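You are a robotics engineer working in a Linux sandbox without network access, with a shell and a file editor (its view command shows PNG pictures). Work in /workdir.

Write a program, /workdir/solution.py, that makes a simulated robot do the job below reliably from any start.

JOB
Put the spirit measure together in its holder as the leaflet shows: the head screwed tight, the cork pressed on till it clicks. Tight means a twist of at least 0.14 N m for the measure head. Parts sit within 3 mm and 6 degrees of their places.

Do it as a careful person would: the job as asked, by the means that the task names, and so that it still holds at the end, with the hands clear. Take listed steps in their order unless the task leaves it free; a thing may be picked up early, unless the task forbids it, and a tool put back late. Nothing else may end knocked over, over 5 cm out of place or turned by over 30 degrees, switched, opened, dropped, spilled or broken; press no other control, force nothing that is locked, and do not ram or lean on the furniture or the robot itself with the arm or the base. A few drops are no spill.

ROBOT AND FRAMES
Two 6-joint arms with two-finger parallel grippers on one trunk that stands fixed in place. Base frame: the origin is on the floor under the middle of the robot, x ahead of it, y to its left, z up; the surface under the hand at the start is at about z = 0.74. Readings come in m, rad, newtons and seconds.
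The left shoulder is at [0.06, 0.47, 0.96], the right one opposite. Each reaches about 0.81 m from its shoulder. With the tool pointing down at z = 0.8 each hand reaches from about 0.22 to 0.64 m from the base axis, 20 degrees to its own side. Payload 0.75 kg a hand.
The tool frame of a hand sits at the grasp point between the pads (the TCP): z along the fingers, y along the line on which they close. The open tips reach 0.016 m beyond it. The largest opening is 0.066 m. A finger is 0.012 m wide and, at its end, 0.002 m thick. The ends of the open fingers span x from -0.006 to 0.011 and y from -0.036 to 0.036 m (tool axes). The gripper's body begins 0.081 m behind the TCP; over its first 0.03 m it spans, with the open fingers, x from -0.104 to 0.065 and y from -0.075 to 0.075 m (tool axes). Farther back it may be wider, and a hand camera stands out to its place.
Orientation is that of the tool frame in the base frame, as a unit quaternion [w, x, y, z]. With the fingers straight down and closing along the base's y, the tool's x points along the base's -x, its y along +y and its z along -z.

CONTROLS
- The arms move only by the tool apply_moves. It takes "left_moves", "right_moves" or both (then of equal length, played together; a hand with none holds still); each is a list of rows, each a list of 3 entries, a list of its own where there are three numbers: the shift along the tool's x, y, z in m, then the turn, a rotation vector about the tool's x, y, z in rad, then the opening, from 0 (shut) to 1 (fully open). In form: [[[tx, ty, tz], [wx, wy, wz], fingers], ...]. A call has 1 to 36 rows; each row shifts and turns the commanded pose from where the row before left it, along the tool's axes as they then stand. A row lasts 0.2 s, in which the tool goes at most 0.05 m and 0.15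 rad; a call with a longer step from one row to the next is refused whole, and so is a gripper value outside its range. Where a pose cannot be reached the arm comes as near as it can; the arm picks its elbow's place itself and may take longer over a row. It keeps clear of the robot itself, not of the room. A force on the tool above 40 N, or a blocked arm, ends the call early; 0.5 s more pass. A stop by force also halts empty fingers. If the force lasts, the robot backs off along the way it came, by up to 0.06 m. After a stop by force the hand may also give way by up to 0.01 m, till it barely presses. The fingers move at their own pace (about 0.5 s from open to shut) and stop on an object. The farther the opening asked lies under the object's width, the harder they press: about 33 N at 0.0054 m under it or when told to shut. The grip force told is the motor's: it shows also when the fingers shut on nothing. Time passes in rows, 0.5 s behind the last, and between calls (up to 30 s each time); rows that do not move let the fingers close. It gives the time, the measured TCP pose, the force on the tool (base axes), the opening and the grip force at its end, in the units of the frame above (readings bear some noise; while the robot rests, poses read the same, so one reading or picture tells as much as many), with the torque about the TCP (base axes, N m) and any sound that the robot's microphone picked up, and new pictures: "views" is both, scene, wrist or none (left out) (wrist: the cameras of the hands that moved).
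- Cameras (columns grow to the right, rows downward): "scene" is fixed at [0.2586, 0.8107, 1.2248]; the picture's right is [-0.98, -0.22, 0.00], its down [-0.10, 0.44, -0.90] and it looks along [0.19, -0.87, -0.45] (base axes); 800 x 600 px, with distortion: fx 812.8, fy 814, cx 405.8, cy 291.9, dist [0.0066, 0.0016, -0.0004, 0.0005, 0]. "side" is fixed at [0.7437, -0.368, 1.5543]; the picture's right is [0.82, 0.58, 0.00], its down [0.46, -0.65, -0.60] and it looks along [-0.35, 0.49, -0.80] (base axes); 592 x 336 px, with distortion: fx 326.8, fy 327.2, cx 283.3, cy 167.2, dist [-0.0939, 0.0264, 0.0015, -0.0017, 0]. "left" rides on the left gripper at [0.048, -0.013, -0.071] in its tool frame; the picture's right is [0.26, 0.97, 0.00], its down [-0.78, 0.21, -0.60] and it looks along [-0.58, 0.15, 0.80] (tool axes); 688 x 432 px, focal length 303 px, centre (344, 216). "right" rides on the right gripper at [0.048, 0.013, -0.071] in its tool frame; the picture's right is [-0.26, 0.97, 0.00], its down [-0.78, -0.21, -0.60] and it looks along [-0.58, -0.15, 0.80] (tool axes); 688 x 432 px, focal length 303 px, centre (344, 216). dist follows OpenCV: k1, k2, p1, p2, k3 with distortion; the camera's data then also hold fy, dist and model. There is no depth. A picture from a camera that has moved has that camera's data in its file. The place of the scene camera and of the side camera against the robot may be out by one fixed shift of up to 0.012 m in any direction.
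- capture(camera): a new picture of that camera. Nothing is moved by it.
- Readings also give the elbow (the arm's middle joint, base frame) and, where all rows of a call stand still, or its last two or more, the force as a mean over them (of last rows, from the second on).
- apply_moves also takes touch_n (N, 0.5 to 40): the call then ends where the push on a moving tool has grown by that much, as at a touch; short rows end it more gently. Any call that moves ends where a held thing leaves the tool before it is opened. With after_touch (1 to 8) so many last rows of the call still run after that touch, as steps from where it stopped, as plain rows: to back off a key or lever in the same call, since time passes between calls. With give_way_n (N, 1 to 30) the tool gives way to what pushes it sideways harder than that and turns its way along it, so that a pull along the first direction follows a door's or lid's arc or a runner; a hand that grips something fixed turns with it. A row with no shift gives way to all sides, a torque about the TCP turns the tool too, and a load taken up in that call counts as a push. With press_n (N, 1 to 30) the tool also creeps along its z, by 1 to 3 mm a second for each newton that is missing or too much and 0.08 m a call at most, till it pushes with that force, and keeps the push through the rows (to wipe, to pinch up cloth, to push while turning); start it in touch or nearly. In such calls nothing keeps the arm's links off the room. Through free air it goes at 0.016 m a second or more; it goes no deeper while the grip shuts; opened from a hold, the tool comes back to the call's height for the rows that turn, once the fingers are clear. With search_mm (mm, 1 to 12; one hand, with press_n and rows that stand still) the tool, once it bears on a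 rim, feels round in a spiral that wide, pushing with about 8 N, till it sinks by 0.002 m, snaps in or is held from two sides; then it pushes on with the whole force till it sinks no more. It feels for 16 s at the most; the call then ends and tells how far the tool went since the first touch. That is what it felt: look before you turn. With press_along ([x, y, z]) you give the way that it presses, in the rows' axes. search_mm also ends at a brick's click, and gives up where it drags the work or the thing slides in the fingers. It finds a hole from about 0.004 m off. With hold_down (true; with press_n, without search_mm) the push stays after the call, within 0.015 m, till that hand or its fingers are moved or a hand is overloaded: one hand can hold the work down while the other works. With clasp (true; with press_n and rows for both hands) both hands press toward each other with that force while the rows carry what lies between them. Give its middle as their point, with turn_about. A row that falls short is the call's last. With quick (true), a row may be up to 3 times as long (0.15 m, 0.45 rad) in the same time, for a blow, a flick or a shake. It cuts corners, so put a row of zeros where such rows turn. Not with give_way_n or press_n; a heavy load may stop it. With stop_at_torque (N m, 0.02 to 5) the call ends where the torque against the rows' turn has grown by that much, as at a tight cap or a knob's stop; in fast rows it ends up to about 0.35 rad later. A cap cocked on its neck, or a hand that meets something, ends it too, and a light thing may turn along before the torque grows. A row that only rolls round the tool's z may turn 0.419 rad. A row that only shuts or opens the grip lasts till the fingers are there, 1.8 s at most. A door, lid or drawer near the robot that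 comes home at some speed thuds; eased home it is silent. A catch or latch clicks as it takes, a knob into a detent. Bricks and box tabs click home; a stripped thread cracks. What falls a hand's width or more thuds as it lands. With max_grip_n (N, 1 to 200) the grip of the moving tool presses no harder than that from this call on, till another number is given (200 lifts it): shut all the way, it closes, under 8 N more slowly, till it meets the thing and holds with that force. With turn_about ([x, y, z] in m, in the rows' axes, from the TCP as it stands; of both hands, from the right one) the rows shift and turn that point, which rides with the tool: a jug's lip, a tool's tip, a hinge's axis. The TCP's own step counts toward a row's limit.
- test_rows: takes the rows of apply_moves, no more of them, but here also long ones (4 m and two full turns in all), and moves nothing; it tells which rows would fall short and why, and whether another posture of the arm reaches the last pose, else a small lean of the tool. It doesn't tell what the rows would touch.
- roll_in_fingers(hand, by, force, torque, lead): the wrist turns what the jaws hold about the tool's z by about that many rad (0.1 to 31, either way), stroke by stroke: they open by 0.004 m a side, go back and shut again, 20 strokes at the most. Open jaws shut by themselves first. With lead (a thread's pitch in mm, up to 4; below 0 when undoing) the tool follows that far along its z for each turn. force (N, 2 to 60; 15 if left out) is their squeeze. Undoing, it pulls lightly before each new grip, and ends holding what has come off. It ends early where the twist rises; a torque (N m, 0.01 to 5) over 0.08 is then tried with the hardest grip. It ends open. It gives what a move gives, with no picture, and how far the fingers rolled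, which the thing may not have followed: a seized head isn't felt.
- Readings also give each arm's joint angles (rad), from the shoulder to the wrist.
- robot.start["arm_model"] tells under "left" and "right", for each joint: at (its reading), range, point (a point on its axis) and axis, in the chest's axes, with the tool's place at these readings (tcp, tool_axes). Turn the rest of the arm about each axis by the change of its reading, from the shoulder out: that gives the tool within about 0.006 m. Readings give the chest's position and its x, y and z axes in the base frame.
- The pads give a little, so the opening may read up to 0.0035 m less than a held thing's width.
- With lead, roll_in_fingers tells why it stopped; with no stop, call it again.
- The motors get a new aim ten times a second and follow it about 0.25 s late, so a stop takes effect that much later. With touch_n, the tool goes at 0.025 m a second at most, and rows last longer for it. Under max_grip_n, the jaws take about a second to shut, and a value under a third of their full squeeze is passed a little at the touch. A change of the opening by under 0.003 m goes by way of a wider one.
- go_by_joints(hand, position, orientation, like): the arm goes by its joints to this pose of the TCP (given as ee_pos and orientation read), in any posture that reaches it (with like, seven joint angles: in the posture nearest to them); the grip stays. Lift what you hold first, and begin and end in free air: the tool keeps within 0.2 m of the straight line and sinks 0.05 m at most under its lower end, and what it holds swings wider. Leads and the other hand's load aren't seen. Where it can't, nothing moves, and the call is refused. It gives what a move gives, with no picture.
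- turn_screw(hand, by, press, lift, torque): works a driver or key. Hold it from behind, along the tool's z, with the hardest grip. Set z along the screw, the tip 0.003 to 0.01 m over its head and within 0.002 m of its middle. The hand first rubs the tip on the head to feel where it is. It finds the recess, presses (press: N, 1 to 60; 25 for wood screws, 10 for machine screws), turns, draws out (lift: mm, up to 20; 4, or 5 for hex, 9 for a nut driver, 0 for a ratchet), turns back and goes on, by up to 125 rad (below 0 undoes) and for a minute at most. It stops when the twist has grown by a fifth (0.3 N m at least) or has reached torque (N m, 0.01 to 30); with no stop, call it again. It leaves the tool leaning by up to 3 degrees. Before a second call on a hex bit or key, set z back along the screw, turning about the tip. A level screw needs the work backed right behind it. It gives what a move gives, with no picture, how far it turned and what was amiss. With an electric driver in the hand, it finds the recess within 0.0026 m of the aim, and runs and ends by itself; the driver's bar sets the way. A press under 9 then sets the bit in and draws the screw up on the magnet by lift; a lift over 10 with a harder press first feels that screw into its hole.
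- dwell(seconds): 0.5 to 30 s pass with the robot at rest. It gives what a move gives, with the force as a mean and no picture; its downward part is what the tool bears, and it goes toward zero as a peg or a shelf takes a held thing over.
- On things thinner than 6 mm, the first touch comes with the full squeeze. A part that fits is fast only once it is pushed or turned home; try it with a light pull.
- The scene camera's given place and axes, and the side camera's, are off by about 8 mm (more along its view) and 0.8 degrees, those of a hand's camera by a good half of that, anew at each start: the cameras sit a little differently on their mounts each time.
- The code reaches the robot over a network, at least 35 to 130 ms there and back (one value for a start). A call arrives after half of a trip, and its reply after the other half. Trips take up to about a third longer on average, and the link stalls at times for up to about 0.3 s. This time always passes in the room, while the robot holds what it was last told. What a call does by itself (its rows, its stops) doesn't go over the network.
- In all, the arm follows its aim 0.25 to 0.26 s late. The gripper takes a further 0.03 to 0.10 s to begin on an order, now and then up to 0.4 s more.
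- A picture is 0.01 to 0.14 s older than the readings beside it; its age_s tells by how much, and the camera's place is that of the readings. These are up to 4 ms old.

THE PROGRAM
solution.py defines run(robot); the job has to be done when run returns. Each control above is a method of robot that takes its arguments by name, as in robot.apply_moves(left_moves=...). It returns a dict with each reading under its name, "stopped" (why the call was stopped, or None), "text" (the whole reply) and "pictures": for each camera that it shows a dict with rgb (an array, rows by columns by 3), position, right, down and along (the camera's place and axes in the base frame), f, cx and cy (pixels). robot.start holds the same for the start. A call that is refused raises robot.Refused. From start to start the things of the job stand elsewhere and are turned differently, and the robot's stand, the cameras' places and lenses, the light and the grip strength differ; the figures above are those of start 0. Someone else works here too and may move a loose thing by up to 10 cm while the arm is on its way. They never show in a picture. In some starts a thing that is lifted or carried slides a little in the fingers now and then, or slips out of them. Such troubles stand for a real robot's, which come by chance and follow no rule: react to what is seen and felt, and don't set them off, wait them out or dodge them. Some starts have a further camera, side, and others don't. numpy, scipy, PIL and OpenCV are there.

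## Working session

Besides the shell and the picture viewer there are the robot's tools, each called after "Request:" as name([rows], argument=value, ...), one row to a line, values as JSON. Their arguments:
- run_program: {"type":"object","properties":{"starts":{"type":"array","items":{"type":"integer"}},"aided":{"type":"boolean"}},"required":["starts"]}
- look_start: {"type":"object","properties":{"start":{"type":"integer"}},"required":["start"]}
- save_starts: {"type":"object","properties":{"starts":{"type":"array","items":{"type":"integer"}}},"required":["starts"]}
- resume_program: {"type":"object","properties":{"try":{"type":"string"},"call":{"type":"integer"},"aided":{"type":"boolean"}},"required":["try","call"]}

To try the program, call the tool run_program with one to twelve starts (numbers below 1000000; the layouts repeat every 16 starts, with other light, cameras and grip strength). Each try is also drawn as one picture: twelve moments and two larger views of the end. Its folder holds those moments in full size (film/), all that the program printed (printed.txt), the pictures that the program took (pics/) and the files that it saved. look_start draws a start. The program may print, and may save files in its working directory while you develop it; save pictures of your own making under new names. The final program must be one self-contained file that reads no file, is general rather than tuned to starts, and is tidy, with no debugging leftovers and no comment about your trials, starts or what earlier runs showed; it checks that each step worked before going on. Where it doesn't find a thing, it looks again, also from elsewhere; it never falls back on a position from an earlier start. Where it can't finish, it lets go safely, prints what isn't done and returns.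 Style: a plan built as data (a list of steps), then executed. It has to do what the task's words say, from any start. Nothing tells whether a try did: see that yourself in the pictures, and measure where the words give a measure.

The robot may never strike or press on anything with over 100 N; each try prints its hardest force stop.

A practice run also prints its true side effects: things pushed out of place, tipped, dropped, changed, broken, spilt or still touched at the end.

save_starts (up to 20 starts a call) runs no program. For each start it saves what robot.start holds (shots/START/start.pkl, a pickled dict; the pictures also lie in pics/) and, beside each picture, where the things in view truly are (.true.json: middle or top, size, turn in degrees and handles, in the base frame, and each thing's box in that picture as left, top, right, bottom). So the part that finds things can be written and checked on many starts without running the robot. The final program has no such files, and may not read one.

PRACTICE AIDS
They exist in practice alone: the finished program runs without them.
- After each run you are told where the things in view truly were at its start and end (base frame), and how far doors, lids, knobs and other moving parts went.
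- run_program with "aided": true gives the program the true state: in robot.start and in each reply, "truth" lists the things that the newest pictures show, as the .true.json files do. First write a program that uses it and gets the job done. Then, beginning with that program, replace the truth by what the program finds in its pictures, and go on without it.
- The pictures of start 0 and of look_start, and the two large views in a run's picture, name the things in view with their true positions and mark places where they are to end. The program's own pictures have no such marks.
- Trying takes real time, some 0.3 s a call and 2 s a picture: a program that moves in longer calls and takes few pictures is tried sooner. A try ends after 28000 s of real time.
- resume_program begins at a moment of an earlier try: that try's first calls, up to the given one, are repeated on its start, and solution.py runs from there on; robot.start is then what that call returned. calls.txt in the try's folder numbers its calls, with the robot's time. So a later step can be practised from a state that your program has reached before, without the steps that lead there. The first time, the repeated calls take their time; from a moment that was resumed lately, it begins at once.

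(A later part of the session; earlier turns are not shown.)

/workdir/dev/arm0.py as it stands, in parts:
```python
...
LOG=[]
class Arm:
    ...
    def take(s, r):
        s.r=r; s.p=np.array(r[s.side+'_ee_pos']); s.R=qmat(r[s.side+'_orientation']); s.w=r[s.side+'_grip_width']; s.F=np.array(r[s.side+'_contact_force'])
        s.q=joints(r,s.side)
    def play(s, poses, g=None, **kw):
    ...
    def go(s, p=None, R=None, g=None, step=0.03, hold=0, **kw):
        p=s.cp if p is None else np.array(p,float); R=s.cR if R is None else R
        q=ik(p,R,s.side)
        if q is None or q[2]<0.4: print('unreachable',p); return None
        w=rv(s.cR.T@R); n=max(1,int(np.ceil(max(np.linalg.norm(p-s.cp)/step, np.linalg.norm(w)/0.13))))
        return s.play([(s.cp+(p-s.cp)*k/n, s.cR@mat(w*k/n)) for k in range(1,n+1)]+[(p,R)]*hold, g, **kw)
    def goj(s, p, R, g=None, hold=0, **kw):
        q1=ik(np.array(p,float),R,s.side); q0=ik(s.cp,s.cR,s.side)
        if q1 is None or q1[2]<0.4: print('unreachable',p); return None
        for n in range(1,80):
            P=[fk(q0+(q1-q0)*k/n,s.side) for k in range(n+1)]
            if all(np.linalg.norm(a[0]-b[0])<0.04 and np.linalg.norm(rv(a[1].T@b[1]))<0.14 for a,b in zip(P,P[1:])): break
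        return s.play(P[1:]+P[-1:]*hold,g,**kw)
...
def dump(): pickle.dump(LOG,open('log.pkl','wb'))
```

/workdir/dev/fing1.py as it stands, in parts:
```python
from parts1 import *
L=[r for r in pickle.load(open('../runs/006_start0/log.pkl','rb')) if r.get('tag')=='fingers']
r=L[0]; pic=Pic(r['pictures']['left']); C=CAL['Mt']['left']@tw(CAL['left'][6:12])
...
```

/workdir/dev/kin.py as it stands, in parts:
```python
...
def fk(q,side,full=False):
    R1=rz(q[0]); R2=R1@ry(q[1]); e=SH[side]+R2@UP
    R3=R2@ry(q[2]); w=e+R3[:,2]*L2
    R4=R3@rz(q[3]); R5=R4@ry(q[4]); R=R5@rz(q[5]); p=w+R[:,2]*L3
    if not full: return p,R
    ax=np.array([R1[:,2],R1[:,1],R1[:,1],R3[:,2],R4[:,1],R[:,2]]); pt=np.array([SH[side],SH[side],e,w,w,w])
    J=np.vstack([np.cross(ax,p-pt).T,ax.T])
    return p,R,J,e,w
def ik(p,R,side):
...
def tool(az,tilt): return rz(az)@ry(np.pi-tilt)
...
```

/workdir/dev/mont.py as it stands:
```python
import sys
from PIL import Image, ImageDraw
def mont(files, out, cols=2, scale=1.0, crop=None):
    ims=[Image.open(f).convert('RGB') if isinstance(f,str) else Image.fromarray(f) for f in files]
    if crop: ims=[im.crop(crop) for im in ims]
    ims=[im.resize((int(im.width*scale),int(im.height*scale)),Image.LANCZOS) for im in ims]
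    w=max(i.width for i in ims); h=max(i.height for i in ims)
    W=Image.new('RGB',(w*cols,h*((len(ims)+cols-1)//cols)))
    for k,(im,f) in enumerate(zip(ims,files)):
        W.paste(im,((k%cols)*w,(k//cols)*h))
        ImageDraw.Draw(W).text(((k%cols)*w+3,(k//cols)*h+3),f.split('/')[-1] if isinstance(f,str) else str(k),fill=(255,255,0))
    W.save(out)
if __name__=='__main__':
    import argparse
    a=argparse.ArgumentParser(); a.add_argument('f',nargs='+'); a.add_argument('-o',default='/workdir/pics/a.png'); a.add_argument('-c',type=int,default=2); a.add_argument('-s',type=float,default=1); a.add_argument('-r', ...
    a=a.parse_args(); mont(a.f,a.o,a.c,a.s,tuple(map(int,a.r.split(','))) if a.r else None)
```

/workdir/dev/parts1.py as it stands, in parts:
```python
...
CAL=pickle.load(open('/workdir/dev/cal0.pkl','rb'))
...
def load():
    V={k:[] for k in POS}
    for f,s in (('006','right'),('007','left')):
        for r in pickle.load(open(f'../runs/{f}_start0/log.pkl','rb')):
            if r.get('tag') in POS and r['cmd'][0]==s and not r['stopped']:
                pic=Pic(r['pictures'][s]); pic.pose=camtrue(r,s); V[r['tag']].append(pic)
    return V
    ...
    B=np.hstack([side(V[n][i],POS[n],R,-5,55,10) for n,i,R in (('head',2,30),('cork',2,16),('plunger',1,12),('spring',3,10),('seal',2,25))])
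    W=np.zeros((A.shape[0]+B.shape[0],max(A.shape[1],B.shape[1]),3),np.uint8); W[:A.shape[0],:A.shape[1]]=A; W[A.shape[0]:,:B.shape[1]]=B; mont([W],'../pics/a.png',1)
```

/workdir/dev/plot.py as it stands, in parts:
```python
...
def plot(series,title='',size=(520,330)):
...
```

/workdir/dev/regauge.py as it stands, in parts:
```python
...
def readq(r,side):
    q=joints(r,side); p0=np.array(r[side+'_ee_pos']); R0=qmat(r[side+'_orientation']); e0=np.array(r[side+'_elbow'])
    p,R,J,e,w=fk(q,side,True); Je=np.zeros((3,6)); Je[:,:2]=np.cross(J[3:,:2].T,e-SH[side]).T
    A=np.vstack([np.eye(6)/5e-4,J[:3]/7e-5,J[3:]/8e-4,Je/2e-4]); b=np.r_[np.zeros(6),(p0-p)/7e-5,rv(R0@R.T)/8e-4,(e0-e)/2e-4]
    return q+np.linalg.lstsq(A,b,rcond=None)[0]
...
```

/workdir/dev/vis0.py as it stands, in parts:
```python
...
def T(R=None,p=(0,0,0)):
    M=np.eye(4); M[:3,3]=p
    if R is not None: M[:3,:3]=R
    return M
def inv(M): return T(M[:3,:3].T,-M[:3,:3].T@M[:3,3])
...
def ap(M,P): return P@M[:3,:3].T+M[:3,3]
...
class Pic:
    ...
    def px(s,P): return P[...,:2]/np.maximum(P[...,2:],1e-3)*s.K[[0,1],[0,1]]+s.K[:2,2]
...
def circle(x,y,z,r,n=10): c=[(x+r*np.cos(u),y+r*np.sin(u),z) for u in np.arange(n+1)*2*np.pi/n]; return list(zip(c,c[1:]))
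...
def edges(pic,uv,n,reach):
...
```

```bash
cd /workdir/dev; cat > fing2.py <<'E'
from parts1 import *
L=[r for r in pickle.load(open('../runs/006_start0/log.pkl','rb')) if r.get('tag')=='fingers']
D=[(r['cmd'][0],Pic(r['pictures'][r['cmd'][0]]),r[r['cmd'][0]+'_grip_width']) for r in L]
C0={s:CAL['Mt'][s]@tw(CAL[s][6:12]) for s in ('left','right')}
print({s:C0[s][:3,3] for s in C0},{s:CAL['Mt'][s][:3,3] for s in C0})
def lines(g):
    A=np.array([g[0],g[1],g[2]]); B=np.array([g[3],g[4],g[2]]); F=np.array([g[5],g[6],-50]); O=np.array([g[7],g[8],-20]); A2=np.array([g[9],g[10],g[2]])
    return [(A,B,.15,.85),(B,F,.03,.97),(A2,O,.03,.8)]
g0=np.array([8.7,0,17,-1,0,-12,0,20,14,8.7,1.5])
def model(x,s,w):
    P=[];Tn=[]
    for sg in (-1,1):
        for a,b,t0,t1 in lines(x[:11]):
            t=np.linspace(t0,t1,12 if t0<.1 else 4)[:,None]
            for k,out in ((0,P),(1e-3,Tn)):
                p=(a+(b-a)*(t+k))*1e-3; p[:,1]=sg*(p[:,1]+w/2); out.append(p)
    M=inv(C0[s]@tw(x[11:17] if s=='left' else x[17:23])); return ap(M,np.vstack(P)),ap(M,np.vstack(Tn))
x=np.r_[g0,np.zeros(12)]; x0=x.copy(); sig=np.r_[[10]*11,([.001]*3+[.005]*3)*2]
use=[d for d in D if d[2]>0.03]
for reach in (25,18,12,8,5,3,2,2,2):
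    M=[]
    for s,pic,w in use:
        P,Q=model(x,s,w); uv=pic.px(P); t=pic.px(Q)-uv; n=np.c_[-t[:,1],t[:,0]]/np.linalg.norm(t,axis=1)[:,None]
        d,wt=edges(pic,uv,n,reach); wt*=(uv[:,1]<425)&(uv[:,0]>5)&(uv[:,0]<683); M.append((uv+n*d[:,None],n,wt))
    def f(x): return np.r_[np.concatenate([((pic.px(model(x,s,w)[0])-m[0])*m[1]).sum(1)*m[2]**3 for (s,pic,w),m in zip(use,M)]),(x-x0)/sig*.3]
    F=least_squares(f,x,loss='cauchy',f_scale=max(.3,reach/4),x_scale=sig); x=F.x; print(reach,np.median(abs(F.fun)),x[:11].round(2),(x[11:]*1e3).round(1))
ims=[]
for s,pic,w in D:
    im=pic.rgb.copy()
    for p in pic.px(model(x,s,w)[0]): cv2.circle(im,(int(p[0]*16),int(p[1]*16)),24,(255,255,0),-1,cv2.LINE_AA,4)
    ims.append(im)
mont([ims[i] for i in (0,2,5,7,9,12)],'../pics/a.png',3,.9)
pickle.dump({s:C0[s]@tw(x[11:17] if s=='left' else x[17:23]) for s in C0},open('mount0.pkl','wb'))
E
python fing2.py
```

```text
{'left': array([ 0.0533, -0.0136, -0.0752]), 'right': array([ 0.0439,  0.016 , -0.0707])} {'left': array([ 0.0486, -0.0131, -0.0706]), 'right': array([ 0.0478,  0.0137, -0.0697])}
25 0.11786047124043313 [-11.03   0.02  18.05  -1.38  -0.1  -23.34   5.48  16.38  19.75   8.33   2.64] [  0.1  -0.7   0.9  -1.8   4.   -2.9   0.3  -0.7   0.3   1.  -13.6  10. ]
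18 0.098480503266893 [ 82.6   -0.61  13.64  -4.49  -0.06 -26.76   6.87  13.81  18.3    6.38   2.69] [ -0.3  -0.3   0.7 -30.3   1.1  -6.4   0.4   0.   -0.1 -25.8  -9.   11.8]
12 0.05689142928363705 [  8.55   0.07  13.67  -2.78   0.26 -26.     6.79  15.74  18.36   8.92   3.63] [  0.1   0.1   0.1  -0.7   3.8  -1.9  -0.1  -0.2  -0.3  -0.8 -10.    7.4]
8 0.07023701688317384 [ 23.35  -0.4   16.72  -1.6   -0.02 -26.03   6.78  15.81  18.31   8.46   2.3 ] [  0.1   0.2   0.2   1.3   4.4  -1.1  -0.1  -0.2  -0.3   1.3 -11.    6.8]
5 0.06087987253321177 [  8.24   0.31  17.03  -1.45  -0.11 -25.99   6.79  15.79  18.25   8.28   2.17] [  0.1   0.1   0.1  -0.3   4.3  -1.6  -0.1  -0.2  -0.3  -0.6 -10.4   7.3]
3 0.06683318872967584 [  9.81   0.05  17.08  -1.41  -0.1  -25.99   6.78  15.82  18.26   8.34   2.15] [  0.1   0.2   0.2   0.5   4.3  -1.4  -0.1  -0.2  -0.3   0.5 -10.5   7.2]
2 0.06447127372487685 [  8.41  -0.03  17.1   -1.42  -0.1  -26.     6.79  15.82  18.24   8.32   2.15] [  0.1   0.2   0.2   0.4   4.3  -1.5  -0.1  -0.2  -0.3   0.3 -10.5   7.3]
2 0.06401662870071242 [  8.86  -0.01  17.09  -1.4   -0.11 -26.02   6.79  15.82  18.25   8.34   2.16] [  0.1   0.2   0.2   0.5   4.4  -1.4  -0.1  -0.2  -0.3   0.4 -10.6   7.2]
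2 0.06249807447389169 [  8.78  -0.02  17.1   -1.4   -0.1  -26.01   6.79  15.83  18.26   8.34   2.15] [  0.1   0.2   0.2   0.6   4.3  -1.4  -0.1  -0.2  -0.3   0.4 -10.6   7.2]
```

View /workdir/pics/a.png

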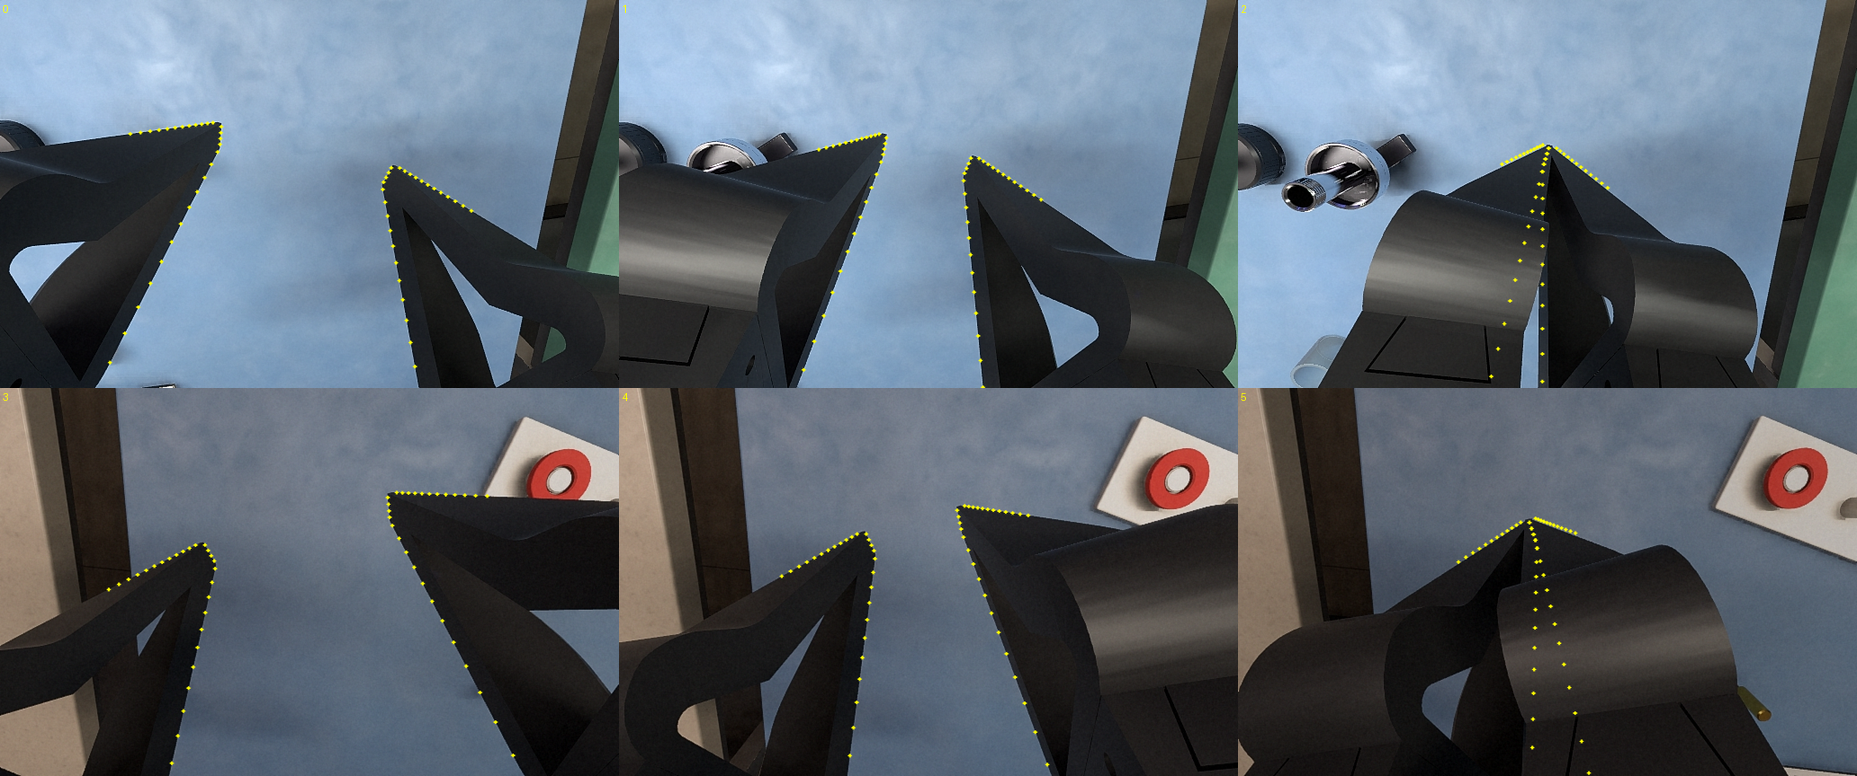

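```bash
cd /workdir/dev; ls ../runs/*/; cat ../runs/005_start0/solution.py 2>/dev/null | head -50; python - <<'E'
from regauge import *
L=pickle.load(open('../runs/005_start0/log.pkl','rb'))
prev=None
for i,r in enumerate(L[:130]):
    s,cp,cR=r['cmd']; q=readq(r,s); qc=ik(cp,cR,s)
    if prev is not None and prev[0]==s: print(i,s[0],r['time'],'dcmd',np.round((qc-prev[2])*1e3).astype(int),'dq',np.round((q-prev[1])*1e3,1),'lead',np.round((qc-q)*1e3,1))
    prev=(s,q,qc)
E
```

```text
../runs/002_start14/:
pics

../runs/003_start0/:
calls.txt
film
film.png
log.pkl
pics
printed.txt
solution.py

../runs/004_start0/:
calls.txt
film
film.png
log.pkl
pics
printed.txt
solution.py

../runs/005_start0/:
film
film.png
pics
printed.txt
solution.py

../runs/006_start0/:
calls.txt
film
film.png
log.pkl
pics
printed.txt
solution.py

../runs/007_start0/:
calls.txt
film
film.png
log.pkl
pics
printed.txt
solution.py
import sys; sys.path.insert(0,'/workdir/dev')
from arm0 import *
from regauge import readq
CAL=pickle.load(open('/workdir/dev/cal0.pkl','rb'))
class Arm2(Arm):
    def __init__(s,robot,side):
        super().__init__(robot,side,True); s.off=CAL[side][:6]; s.edge=np.array([[-3,-27,-9,-3,-6,-4],[3,7,9,3,4,4]])*1e-3
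    def settle(s,p,R,n=3,g=None,views=None,verbose=True):
        qt=ik(np.array(p,float),R,s.side)
        if qt is None or qt[2]<0.5: print('unreach',p); return
        qt=qt-s.off; errs=[]
        for k in range(n):
            q=readq(s.r,s.side); d=qt-q; e=ik(s.cp,s.cR,s.side)-q; mv=abs(d)>np.array([.3,.3,.5,1,1,2])*1e-3; up=(d>0).astype(int)
            lead=np.where(mv,s.edge[up,range(6)],e)
            s.goj(*fk(qt+lead,s.side),g=g,hold=1,**({'views':views} if views and k==n-1 else {}))
            q2=readq(s.r,s.side); e2=ik(s.cp,s.cR,s.side)-q2
            if k>0 or abs(d).max()<0.05: s.edge[up[mv],np.where(mv)[0]]=e2[mv]
            LOG[-1]['ctl']=(qt,q,q2,e2,lead)
            errs.append(np.round((fk(q2,s.side)[0]-fk(qt,s.side)[0])*1e3,1))
        if verbose: print(s.side,*errs,np.round((q2-qt)*1e3,1))
def run(robot):
    L=Arm2(robot,'left'); R=Arm2(robot,'right'); rng=np.random.default_rng(1)
    R.goj([0.45,-0.42,0.9],tool(0.3,-0.35)); L.goj([0.40,0.48,0.9],tool(-0.4,-0.35))
    for A in (L,R):
        for g in (1,0.75,0.5,0.25,0.1,0,1): A.go(g=g,hold=4,views='wrist'); LOG[-1]['tag']='fingers'
    R.goj([0.33,-0.3,1.0],tool(0.55,0.2)); L.goj([0.35,0.35,1.0],tool(-0.4,0.2))
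    jobs=[(L,'body',(0.409,0.341),[(0.2,.3,.86,.02),(-.3,.6,.84,.03),(-.8,.7,.82,.04),(0.3,.85,.80,.05),(-.3,.95,.785,.05),(0.7,.95,.785,.04),(-0.3,0.1,.85,0.0),(-0.3,0.4,.835,0.0)]),
      (L,'head',(0.389,0.236),[(0.4,.3,.87,.02),(0.1,.6,.80,.04),(0.3,.9,.78,.04),(0.4,.95,.785,.03),(0.2,.5,.79,.01)]),
      (L,'chamber',(0.614,0.22),[(-.4,.35,.80,.02),(-.1,.6,.785,.03),(-.7,.9,.78,.04),(-.3,.95,.785,.03),(-.3,.5,.77,.0)]),
      (L,'spring',(0.558,0.085),[(-.7,.5,.78,.02),(-.9,.6,.765,.0),(-1.1,.9,.775,.01),(-.9,.8,.77,.0)]),
      (R,'cork',(0.536,-.01),[(.75,.6,.79,.02),(.9,.6,.765,.0),(1.1,.9,.775,.01),(.8,.8,.77,.0)]),
      (R,'plunger',(0.582,-.217),[(.45,.3,.80,.02),(.2,.6,.775,.0),(.8,.9,.775,.01),(.5,.8,.775,.0),(.5,.95,.785,.02)]),
      (R,'seal',(0.395,-.237),[(.6,.1,.80,.02),(.3,.5,.785,.01),(.9,.8,.785,.03),(1.4,.9,.785,.03),(0.1,.95,.785,.03)])]
    last=L
    for A,name,c,V in jobs:
        if A is not last: last.goj([0.35,0.35,1.0],tool(-0.4,0.2))
        last=A
        for az,tilt,z,back in V:
            p=np.r_[c,z]-back*np.array([np.cos(az),np.sin(az),0]); Rm=tool(az,tilt); hi=np.r_[p[:2],0.9]
            qs=[ik(x,Rm,A.side) for x in (p,hi)]
            if any(q is None or q[2]<0.5 for q in qs) or qs[0][4]*qs[1][4]<0 or min(abs(q[4]) for q in qs)<0.12: print('skip',name,az,tilt); continue
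            A.goj(hi,Rm); A.go(p+[0,0,0.025]); A.settle(p,Rm,views='wrist'); LOG[-1]['tag']=name; A.go(hi)
    dump()Traceback (most recent call last):
  File "<stdin>", line 2, in <module>
FileNotFoundError: [Errno 2] No such file or directory: '../runs/005_start0/log.pkl'
```

```bash
cd /workdir/dev; python - <<'E'
from regauge import *
L=pickle.load(open('../runs/006_start0/log.pkl','rb'))
prev=None;n=0
for i,r in enumerate(L):
    s,cp,cR=r['cmd']; q=readq(r,s); qc=ik(cp,cR,s)
    if prev is not None and prev[0]==s and s=='right' and (i<22 or 'ctl' in r) and n<48: n+=1; print(i,r['time'],'dcmd',np.round((qc-prev[2])*1e3).astype(int),'dq',np.round((q-prev[1])*1e3,1),'lead',np.round((qc-q)*1e3,1),'q4 %.2f'%q[4])
    prev=(s,q,qc)
E
```

```text
10 21.4 dcmd [0 0 0 0 0 0] dq [-0.3 -0.9 -0.4  1.2  1.  -0.1] lead [  0.6 -17.2  -6.6 -16.8   7.8   7. ] q4 1.51
11 23.3 dcmd [0 0 0 0 0 0] dq [-0.1 -0.5 -0.4  0.2 -0.2 -0.7] lead [  0.7 -16.7  -6.2 -17.    8.    7.7] q4 1.51
12 25.1 dcmd [0 0 0 0 0 0] dq [-0.1  0.1 -1.  -0.1  0.2 -0. ] lead [  0.8 -16.8  -5.2 -16.9   7.8   7.7] q4 1.51
13 27.0 dcmd [0 0 0 0 0 0] dq [ 0.  -0.8  0.9  0.  -0.4  0. ] lead [  0.8 -15.9  -6.  -17.    8.2   7.7] q4 1.51
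14 28.8 dcmd [0 0 0 0 0 0] dq [-0.1 -0.4 -0.2  0.  -0.2  0.1] lead [  0.8 -15.5  -5.8 -17.    8.4   7.6] q4 1.51
15 30.9 dcmd [0 0 0 0 0 0] dq [-0.2 -1.2  1.   0.3 -0.4 -0.1] lead [  1.  -14.3  -6.8 -17.3   8.8   7.7] q4 1.51
16 32.7 dcmd [ 411 -687  524   47 -383  150] dq [ 402.8 -694.4  514.7   36.9 -370.7  145.8] lead [ 8.8 -7.2  2.2 -6.9 -3.5 12. ] q4 1.14
113 216.3 dcmd [ 18  59  13 -70 -66  99] dq [ 19.7  60.2  11.1 -77.1 -66.3 110. ] lead [-3.3  6.1  2.5 -1.2 -6.  -5.1] q4 0.44
114 217.3 dcmd [ -6 -34 -18   6   0  -8] dq [ 0.6 -0.1 -4.7  0.8 -3.1 -1.2] lead [ -9.8 -27.7 -10.7   4.   -2.8 -11.9] q4 0.43
115 218.4 dcmd [-7 -1 -2  1 10 -8] dq [ -9.3   0.   -0.9  11.6  -0.7 -21.5] lead [ -7.4 -28.5 -11.6  -6.6   7.9   1.7] q4 0.43
119 223.4 dcmd [ 17  63 -21 -45 -58  70] dq [ 16.9  70.3 -19.  -45.3 -53.4  69.9] lead [  0.6  -0.2  -5.9 -10.2  -8.5   8.7] q4 0.49
120 224.4 dcmd [-10 -36  21   0   0   0] dq [-6.4 -0.6  5.5 -4.3 -2.   3.8] lead [ -3.4 -35.2   9.2  -5.9  -6.5   4.9] q4 0.49
121 225.4 dcmd [10 -7  0 -3 -1  1] dq [ 4.3  0.7  2.9  0.5 -0.3 -1.7] lead [  2.6 -42.5   6.5  -9.2  -6.7   7.4] q4 0.49
125 230.8 dcmd [ 16  69 -28  95 -26 -81] dq [ 14.8  73.5 -23.1 105.7 -25.5 -97.5] lead [  2.5  -3.3  -7.4 -16.4  -9.   25.1] q4 0.33
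126 231.8 dcmd [  0 -50  21  -3   0   3] dq [ 1.7 -4.7  8.3  0.2 -2.1 16.1] lead [  0.6 -48.1   5.  -19.2  -6.9  12.2] q4 0.33
127 232.8 dcmd [ -6  -6 -21 -10   0   7] dq [ -1.9  -7.5  -9.4 -30.2  -0.3  20.9] lead [ -3.3 -46.1  -6.3   0.9  -6.9  -1.4] q4 0.33
131 237.9 dcmd [ 16  69 -21 -67 -60  92] dq [ 14.8  73.3 -12.3 -31.1 -60.3  53. ] lead [ -0.3   3.4 -14.3 -46.3  -2.1  46.3] q4 0.12
132 239.0 dcmd [ -6 -53   0   0  15   0] dq [ -2.3  -9.6  -2.  -20.3   6.3  26.6] lead [ -3.9 -40.1 -12.3 -26.    6.4  19.7] q4 0.13
133 240.0 dcmd [ -1  53  -6 -27 -15  21] dq [ -0.8  11.7 -10.4 -12.4  -2.1   3.8] lead [ -3.8   1.3  -7.9 -40.5  -6.3  37.1] q4 0.12
137 245.8 dcmd [ 20  43  27 -83 -79 116] dq [ 18.3  49.5  17.6 -78.9 -75.7 108. ] lead [  2.9   0.4   6.5 -19.4  -5.3  19.3] q4 0.71
138 246.8 dcmd [  0 -41   0  34  13 -35] dq [  1.6  -2.3   3.3  28.    7.5 -31.8] lead [  1.5 -38.7   3.2 -13.5  -0.1  15.7] q4 0.72
139 247.8 dcmd [ -7  41 -13 -34 -13  35] dq [ -0.3   1.4  -4.  -35.3  -5.3  46.6] lead [ -4.8   1.3  -5.8 -12.2  -7.5   4.6] q4 0.72
143 253.0 dcmd [  18   57   -3 -173  -58  205] dq [  16.1   58.3   -0.1 -164.8  -53.7  188.1] lead [  2.6   6.8 -13.5 -24.2   0.8  22.5] q4 0.30
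144 254.0 dcmd [0 0 0 0 7 0] dq [ 0.2  0.4 -0.2 -9.1 -1.9 14.1] lead [  2.3   6.5 -13.3 -15.1  10.1   8.4] q4 0.30
145 255.0 dcmd [ 0  5 -8 -3 10  4] dq [ 0.8  5.8 -2.6 -3.9  6.9  4.8] lead [  1.3   5.9 -18.3 -14.2  13.3   7.5] q4 0.31
149 260.9 dcmd [  21   71   28  -65 -105   98] dq [  25.5   77.9   27.7  -61.5 -110.1   97.5] lead [  0.4   5.5  -1.9 -10.8   5.   11.1] q4 0.61
150 261.9 dcmd [ -7 -45 -21   1  21   0] dq [ -4.6 -10.3 -10.7   0.3  19.8   0.2] lead [ -2.4 -28.8 -12.7 -10.4   6.   10.9] q4 0.63
151 263.0 dcmd [  7  45  21   3 -21   3] dq [ -0.4  10.2  10.1   8.2 -19.9  -3.4] lead [  5.4   5.5  -1.4 -15.5   5.1  17.7] q4 0.61
155 268.5 dcmd [  23   98    9 -508  -20  558] dq [  18.4  100.4   10.4 -537.4  -27.6  583.5] lead [  2.1  13.2  -3.8  30.6   5.7 -35.5] q4 0.21
156 269.6 dcmd [ -8   0 -11  -1   1  -2] dq [  0.7   0.7  -0.4  17.2   0.2 -24.9] lead [ -6.5  12.5 -14.8  12.    6.  -12.6] q4 0.21
157 270.6 dcmd [ -4   7  -2  28   0 -28] dq [ -5.3  10.5  -7.2  38.2   0.1 -36.8] lead [-5.2  8.9 -9.6  1.5  6.3 -4.1] q4 0.21
161 276.5 dcmd [  24  128  -14  125  -84 -110] dq [  27.   134.7    0.3  152.8  -90.6 -129.1] lead [ -1.2   1.1 -12.3  -9.1  10.1   6. ] q4 -0.60
162 277.6 dcmd [-11 -38   0 -16   1  22] dq [ -2.4  -9.2  -1.8 -14.4   2.1  24.1] lead [ -9.5 -27.5 -10.5 -10.3   9.    3.8] q4 -0.60
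163 278.6 dcmd [ -4  38  -1  16   3 -22] dq [ -6.7   5.6  -1.5  10.    2.6 -19.1] lead [-7.   4.7 -9.9 -4.7  9.4  1. ] q4 -0.60
167 284.9 dcmd [  17  131  -27 -110  -69  175] dq [  12.8  138.9  -26.4 -121.9   73.7  179.2] lead [    3.3     0.5   -13.6  3159.7 -1716.3 -3162.5] q4 0.86
168 285.9 dcmd [-12 -32   0   0   0   0] dq [-5.9 -3.  -4.5  7.  -1.4 -5.4] lead [   -3.2   -28.7    -9.1  3152.7 -1714.9 -3157.1] q4 0.86
169 287.4 dcmd [  12   -1    9   16 3432  -17] dq [ -41.2  -79.7  -17.9    9.8 -364.1  -91.9] lead [   50.4    49.7    17.4  3158.7  2081.2 -3081.7] q4 0.49
```

```bash
cd /workdir/dev; python - <<'E'
from regauge import *
import plot
for f,s in (('004','left'),('004','right'),('006','right'),('007','left')):
    L=pickle.load(open(f'../runs/{f}_start0/log.pkl','rb')); E=[];Tq=[];Q=[];X=[]
    for i,r in enumerate(L):
        if r['cmd'][0]!=s: continue
        if r['stopped'] or 'out of reach' in r['text']: break
        _,cp,cR=r['cmd']; q=readq(r,s); qc=ik(cp,cR,s)
        if qc is None or abs(qc-q).max()>.2 or q[4]<.4: continue
        J=fk(q,s,True)[2]; W=np.r_[r.get(s+'_mean force',r[s+'_contact_force']),r[s+'_moment']]
        E.append(qc-q); Tq.append(-J.T@W); Q.append(q); X.append(np.linalg.inv(J)@np.block([[np.eye(3),-np.cross(np.eye(3),cp-[.35,0,1])*1],[np.zeros((3,3)),np.eye(3)]]))
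    E,Tq,X=np.array(E),np.array(Tq),np.array(X); print(f,s,len(E))
    for j in range(6):
        A=np.c_[Tq[:,j],np.ones(len(E))]; c=np.linalg.lstsq(A,E[:,j],rcond=None)[0]; print('  ',j,'kp %.0f off %.1f  res %.1f  lead sd %.1f  tau sd %.2f mean %.2f'%(1/c[0],c[1]*1e3,(E[:,j]-A@c).std()*1e3,E[:,j].std()*1e3,Tq[:,j].std(),Tq[:,j].mean()))
    A=np.concatenate([Tq[:,:,None]*np.eye(6),X],2).reshape(-1,12); c=np.linalg.lstsq(A,E.ravel(),rcond=None)[0]; print('  joint',1/c[:6],c[6:]*1e3,(E.ravel()-A@c).reshape(-1,6).std(0)*1e3)
print(L[5]['text'])
E
cat plot.py
```

```text
004 left 33
   0 kp 742 off -0.5  res 3.5  lead sd 3.6  tau sd 0.34 mean -0.07
   1 kp -117 off -10.6  res 16.2  lead sd 17.0  tau sd 0.61 mean -0.40
   2 kp 282 off 2.0  res 4.9  lead sd 8.6  tau sd 2.00 mean -0.32
   3 kp -275 off -0.4  res 4.3  lead sd 4.3  tau sd 0.14 mean -0.00
   4 kp -538 off -4.0  res 5.2  lead sd 5.8  tau sd 1.33 mean -0.26
   5 kp -13 off -2.1  res 5.0  lead sd 5.3  tau sd 0.02 mean 0.00
  joint [ 732.9392 -121.3073  276.9491  162.0269 -575.8372  -32.4814] [-0.5745  0.2309  4.7373 -6.8122 -7.1478  0.371 ] [ 3.3343 16.1587  4.766   4.6086  5.5124  4.2375]
004 right 30
   0 kp -1864 off 0.5  res 2.9  lead sd 2.9  tau sd 0.54 mean 0.03
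   1 kp -122 off -18.8  res 18.7  lead sd 19.2  tau sd 0.54 mean -0.51
   2 kp 615 off 2.4  res 6.8  lead sd 7.5  tau sd 1.96 mean 0.29
   3 kp -2125 off -3.8  res 7.2  lead sd 7.2  tau sd 0.10 mean -0.04
   4 kp -1506 off -1.7  res 6.2  lead sd 6.3  tau sd 1.59 mean 0.18
   5 kp -7 off 4.4  res 6.7  lead sd 8.0  tau sd 0.03 mean -0.00
  joint [-1573.2001  -125.873    847.629    100.2629 -1722.3454    -8.1284] [ -0.6247  -0.5073   9.2726  11.4642 -12.3119  -2.1899] [ 2.8985 17.983   6.9186  7.6164  6.2583  6.0506]
006 right 38
   0 kp 553 off 0.1  res 3.6  lead sd 3.7  tau sd 0.32 mean -0.03
   1 kp 82 off -13.4  res 12.2  lead sd 17.6  tau sd 1.03 mean -0.29
   2 kp 238 off -7.1  res 5.0  lead sd 7.6  tau sd 1.36 mean 0.31
   3 kp -105 off -10.6  res 5.7  lead sd 5.7  tau sd 0.08 mean -0.00
   4 kp 982 off 2.9  res 7.2  lead sd 7.2  tau sd 0.79 mean 0.27
   5 kp 33 off 7.6  res 5.4  lead sd 5.5  tau sd 0.03 mean 0.00
  joint [  454.2126    76.6351   265.324    -63.8656 -3467.5898    28.1963] [  0.0385  -0.2579   4.1185  -2.522  -11.233    0.82  ] [ 3.3    11.8949  4.668   9.137   6.3904  6.2977]
007 left 55
   0 kp 284 off -1.9  res 4.2  lead sd 4.3  tau sd 0.35 mean 0.01
   1 kp 59 off -9.1  res 17.3  lead sd 24.8  tau sd 1.05 mean -0.40
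   2 kp 199 off 11.8  res 10.7  lead sd 12.5  tau sd 1.26 mean -0.47
   3 kp 171 off 17.1  res 29.1  lead sd 29.1  tau sd 0.20 mean 0.04
   4 kp -534 off -15.5  res 16.2  lead sd 16.2  tau sd 0.65 mean -0.14
   5 kp -15 off -16.9  res 33.2  lead sd 33.3  tau sd 0.03 mean -0.00
  joint [ 841.4373   71.2188  112.1795  -89.8204 -281.5011  -37.914 ] [ -3.0071   1.9182  -1.4094   0.2818 -17.812    2.1101] [ 3.4968 14.5908  8.8409 15.9932 14.6307 19.1974]
time: 6.1
left_ee_pos: [0.3504, 0.2285, 1.026]
left_orientation: [-0.003, 0.001, 1.0, 0.004]
left_contact_force: [-0.4, 0.4, 0.0]
left_moment: [0.03, -0.05, 0.0]
left_grip_width: 0.0661
left_grip_force: 0.2
left_joint angles: [0.693, 0.073, 0.0, 1.595, 0.0, 1.484, 0.691]
left_elbow: [0.1221, 0.4181, 1.2551]
right_ee_pos: [0.4664, -0.046, 0.877]
right_orientation: [0.233, -0.379, 0.89, 0.101]
right_contact_force: [-3.8, -4.2, 0.6]
right_moment: [0.15, -0.1, -0.04]
right_grip_width: 0.0661
right_grip_force: 0.1
right_joint angles: [0.805, 0.59, 0.0, 1.41, 0.005, 0.628, -0.005]
right_elbow: [0.2101, -0.314, 1.1759]
right joints allow a turn about the tool's z of: [2.967, -2.967]
chest position: [0.0001, 0.0001, 0.96]
chest axes: [[1.0, 0.0, 0.0], [0.0, 1.0, 0.0], [0.0, 0.0, 1.0]]
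import numpy as np, cv2
def plot(series,title='',size=(520,330)):
    im=np.full((size[1],size[0],3),255,np.uint8); A=np.vstack([np.c_[x,y] for x,y in series]); lo,hi=A.min(0),A.max(0)+1e-9
    f=lambda x,y:(int(45+(x-lo[0])/(hi[0]-lo[0])*(size[0]-55)),int(size[1]-20-(y-lo[1])/(hi[1]-lo[1])*(size[1]-40)))
    for t in np.linspace(0,1,5):
        v=lo+t*(hi-lo); cv2.putText(im,'%.3g'%v[0],(f(*v)[0]-15,size[1]-4),0,.35,(0,0,0)); cv2.putText(im,'%.3g'%v[1],(0,f(*v)[1]+4),0,.35,(0,0,0))
        cv2.line(im,f(v[0],lo[1]),f(v[0],hi[1]),(225,)*3); cv2.line(im,f(lo[0],v[1]),f(hi[0],v[1]),(225,)*3)
    for k,(x,y) in enumerate(series):
        c=[(200,0,0),(0,150,0),(0,0,220),(200,120,0),(150,0,150),(0,150,150),(0,0,0)][k%7]; P=[f(a,b) for a,b in zip(x,y)]
        for a,b in zip(P,P[1:]): cv2.line(im,a,b,c,1,cv2.LINE_AA)
        for a in P: cv2.circle(im,a,1,c,-1)
    cv2.putText(im,title,(60,12),0,.45,(0,0,0)); return im
```

```bash
cd /workdir; cat > solution.py <<'E'
import sys; sys.path.insert(0,'/workdir/dev')
from arm0 import *
from regauge import readq
def run(robot):
    R=Arm(robot,'right',True)
    R.goj([0.47,-0.05,0.90],tool(0.8,0.5)); R.go([0.47,-0.05,0.88])
    def step(d,n,tag,hold=0):
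        for k in range(n):
            R.play([(R.cp+np.array(d)*1e-3,R.cR)]*(1+hold)); LOG[-1]['tag']=tag
    rad=np.array([np.cos(.8),np.sin(.8),0]); tan=np.array([-np.sin(.8),np.cos(.8),0])
    step([0,0,-0.5],14,'down'); step([0,0,0],4,'rest'); step([0,0,-.01],4,'tiny')
    step(tan*.5,14,'tan+'); step(-tan*.5,16,'tan-')
    step(rad*.7,14,'rad+'); step(-rad*.7,16,'rad-')
    step([0,0,2],14,'up'); step([0,0,-2],20,'down2')
    def jstep(j,d,n):
        for k in range(n):
            q=ik(R.cp,R.cR,'right'); q[j]+=d*1e-3; R.play([fk(q,'right')]); LOG[-1]['tag']=f'j{j}{d:+}'
    for j,d in ((0,1.5),(2,3),(4,3),(3,3),(5,3)):
        jstep(j,d,8); jstep(j,-d,12)
    dump()
E
```

```text
(no output)
```

Request:
run_program(starts=[0])

```text
start 0: the program ran to its end; ended at 183 s after 218 calls; force stops 0; side effects: none; picture: runs/008_start0/film.png
truly, at the start (base frame, m): measure body middle [0.409, 0.341, 0.787], turned -67.0 degrees; measure spring middle [0.558, 0.085, 0.751], turned 25.0 degrees; brass plunger middle [0.582, -0.217, 0.763], turned -53.0 degrees; red seal middle [0.395, -0.237, 0.76], turned -103.0 degrees; clear chamber middle [0.614, 0.22, 0.758], turned -66.0 degrees; measure head middle [0.389, 0.236, 0.765], turned 154.0 degrees; tapered cork middle [0.536, -0.01, 0.752], turned 179.0 degrees; draining board middle [0.409, -0.177, 0.751], turned -103.0 degrees
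truly, at the end (base frame, m): measure body middle [0.409, 0.341, 0.787], turned -67.0 degrees; measure spring middle [0.558, 0.085, 0.751], turned 25.0 degrees; brass plunger middle [0.582, -0.217, 0.763], turned -53.0 degrees; red seal middle [0.395, -0.237, 0.76], turned -103.0 degrees; clear chamber middle [0.614, 0.22, 0.758], turned -66.0 degrees; measure head middle [0.389, 0.236, 0.765], turned 154.0 degrees; tapered cork middle [0.536, -0.01, 0.752], turned 179.0 degrees; draining board middle [0.409, -0.177, 0.751], turned -103.0 degrees; leaflet middle [0.78, 0.072, 0.873], turned -92.0 degrees
```

```bash
cd /workdir/dev; python - <<'E'
from regauge import *
from plot import plot
from mont import mont
L=pickle.load(open('../runs/008_start0/log.pkl','rb')); s='right'
Q=np.array([readq(r,s) for r in L]); C=np.array([ik(r['cmd'][1],r['cmd'][2],s) for r in L]); n=np.arange(len(L))
tags=[r.get('tag') for r in L]; print([(i,t) for i,t in enumerate(tags) if i==0 or t!=tags[i-1]])
ims=[plot([(n[1:],(Q[1:,j]-Q[1,j])*1e3),(n[1:],(C[1:,j]-Q[1,j])*1e3)],f'q{j}',(950,330)) for j in range(6)]
P=np.array([r['right_ee_pos'] for r in L]); PC=np.array([r['cmd'][1] for r in L]); B=rz(0.8)
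ims+=[plot([(n[1:],((P[1:]-P[1])@B)[:,j]*1e3),(n[1:],((PC[1:]-P[1])@B)[:,j]*1e3)],['rad','tan','z'][j],(950,330)) for j in range(3)]
mont(ims,'../pics/a.png',2)
E
```

```text
[(0, None), (2, 'down'), (16, 'rest'), (20, 'tiny'), (24, 'tan+'), (38, 'tan-'), (54, 'rad+'), (68, 'rad-'), (84, 'up'), (98, 'down2'), (118, 'j0+1.5'), (126, 'j0-1.5'), (138, 'j2+3'), (146, 'j2-3'), (158, 'j4+3'), (166, 'j4-3'), (178, 'j3+3'), (186, 'j3-3'), (198, 'j5+3'), (206, 'j5-3')]
```

View /workdir/pics/a.png

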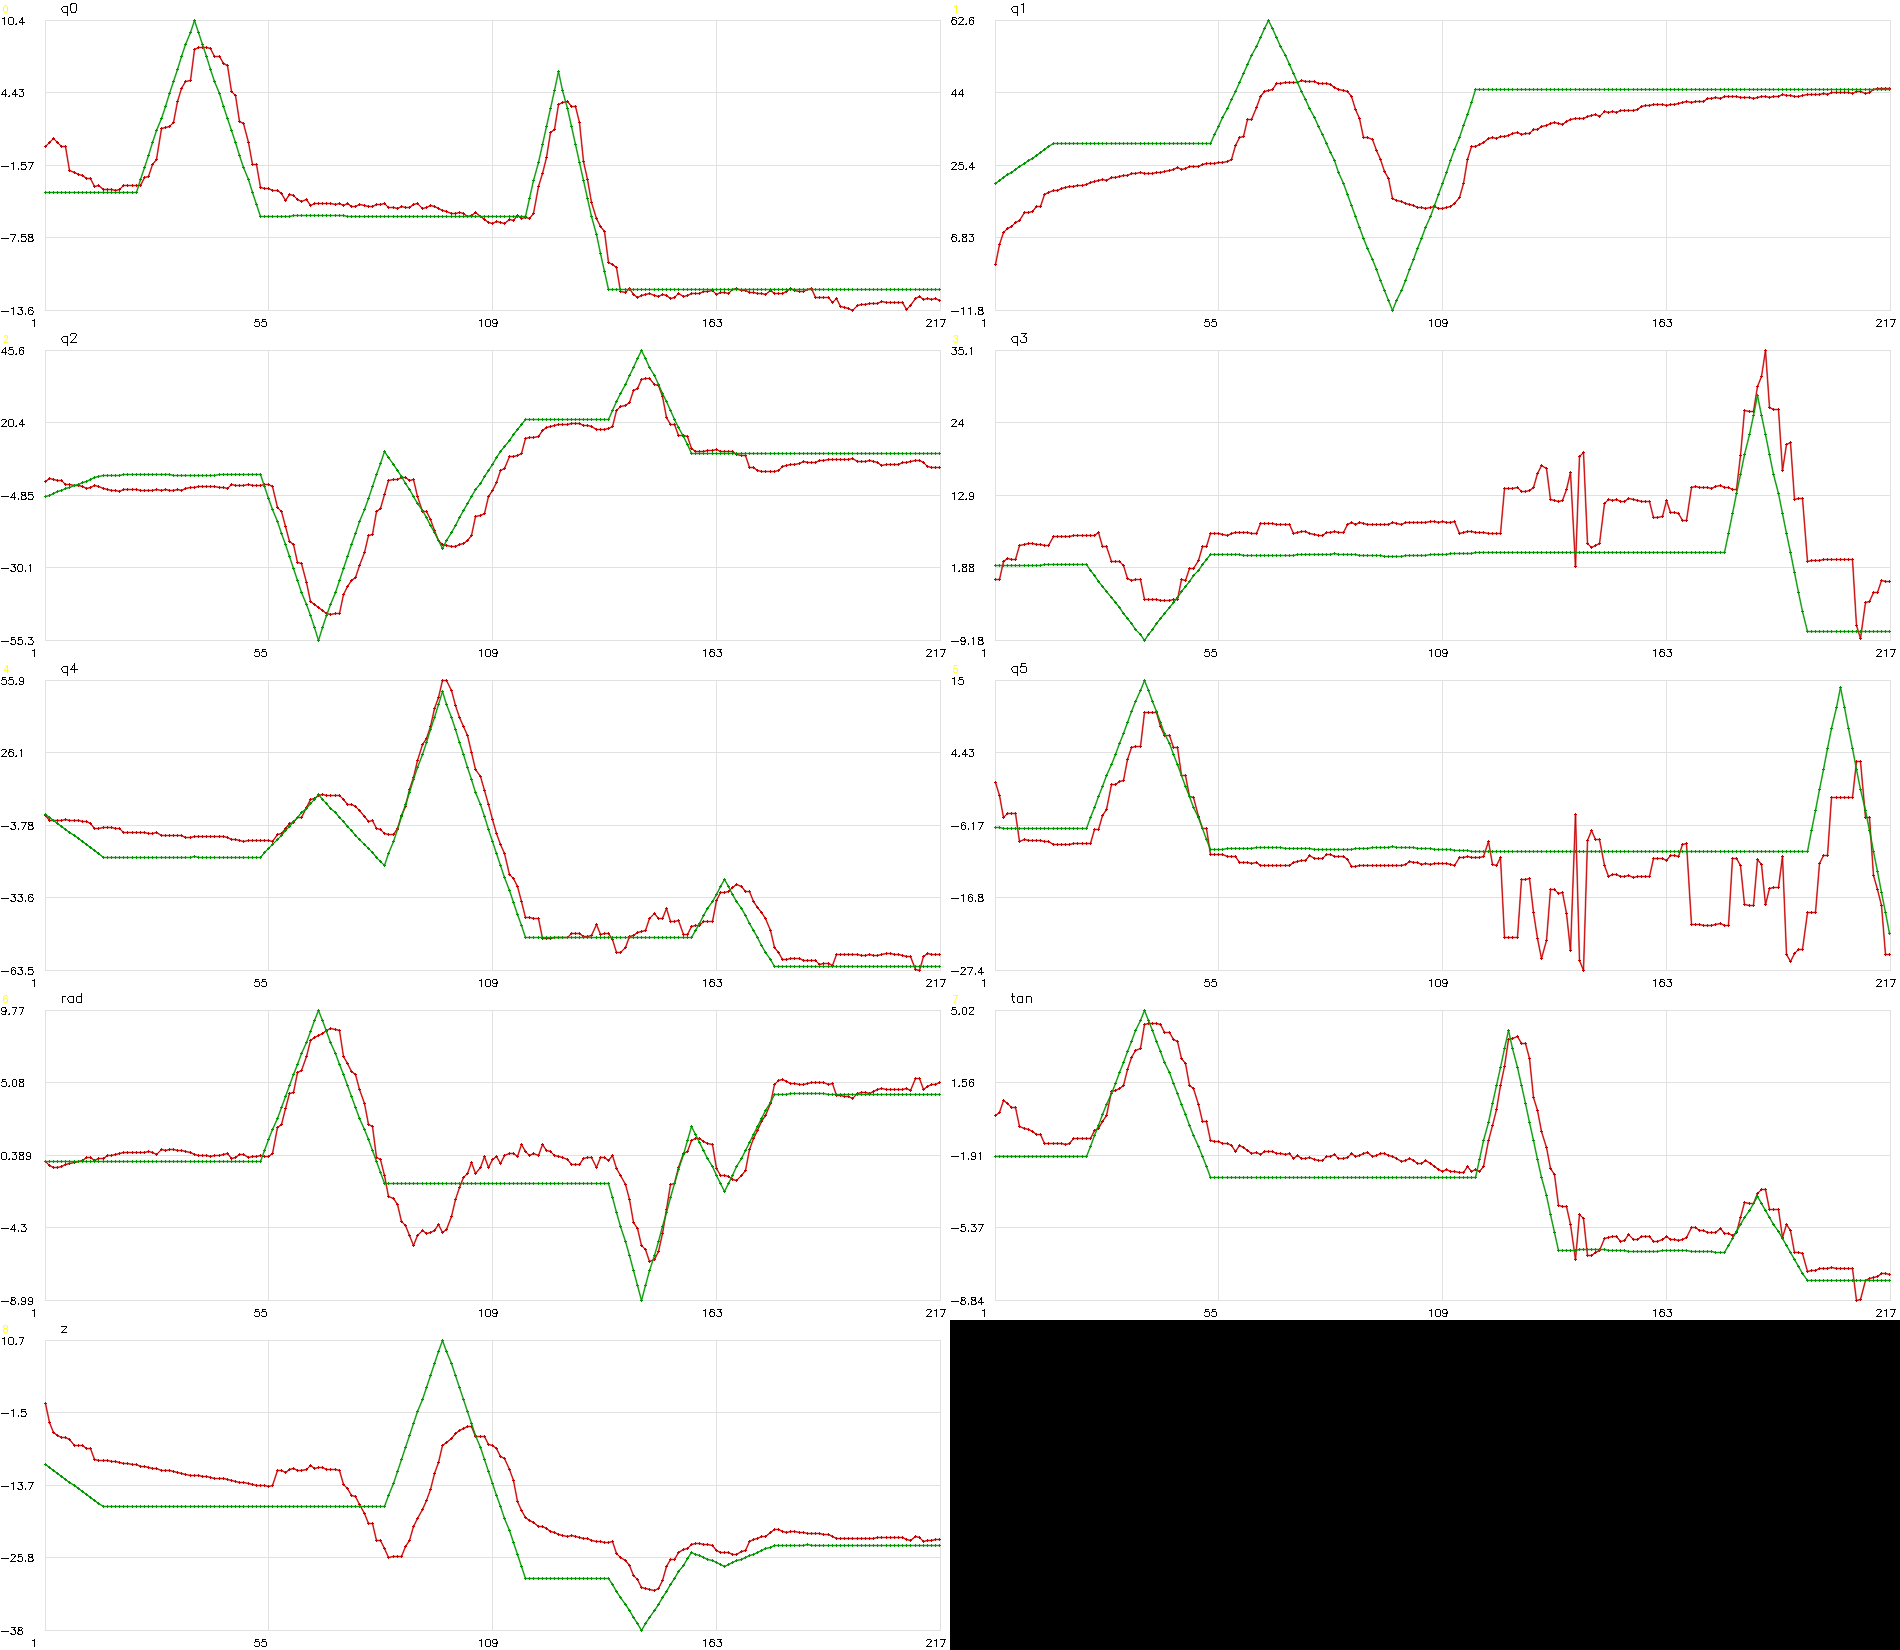

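```bash
cd /workdir/dev; cat > plat.py <<'E'
from vis0 import *
import pickle
from mont import mont
ims=[]
for s in (0,1,4,7,8,13):
    st=pickle.load(open(f'../shots/{s}/start.pkl','rb')); pic=Pic(st['pictures']['scene']); im=(255*(pic.rgb/255)**.5).astype(np.uint8); M=inv(pic.pose)
    for z,c in ((0.74,(0,255,0)),(0.833,(255,255,0))):
        for x in (0.15,0.2,0.25):
            P=ap(M,np.array([[x,y,z] for y in np.arange(-.7,.7,.02)]))
            for p in pic.px(P[P[:,2]>.1]): cv2.circle(im,(int(p[0]),int(p[1])),2 if x==.2 else 1,c,-1)
    ims.append(im)
mont(ims,'../pics/a.png',3,.8)
E
python plat.py
```

```text
(no output)
```

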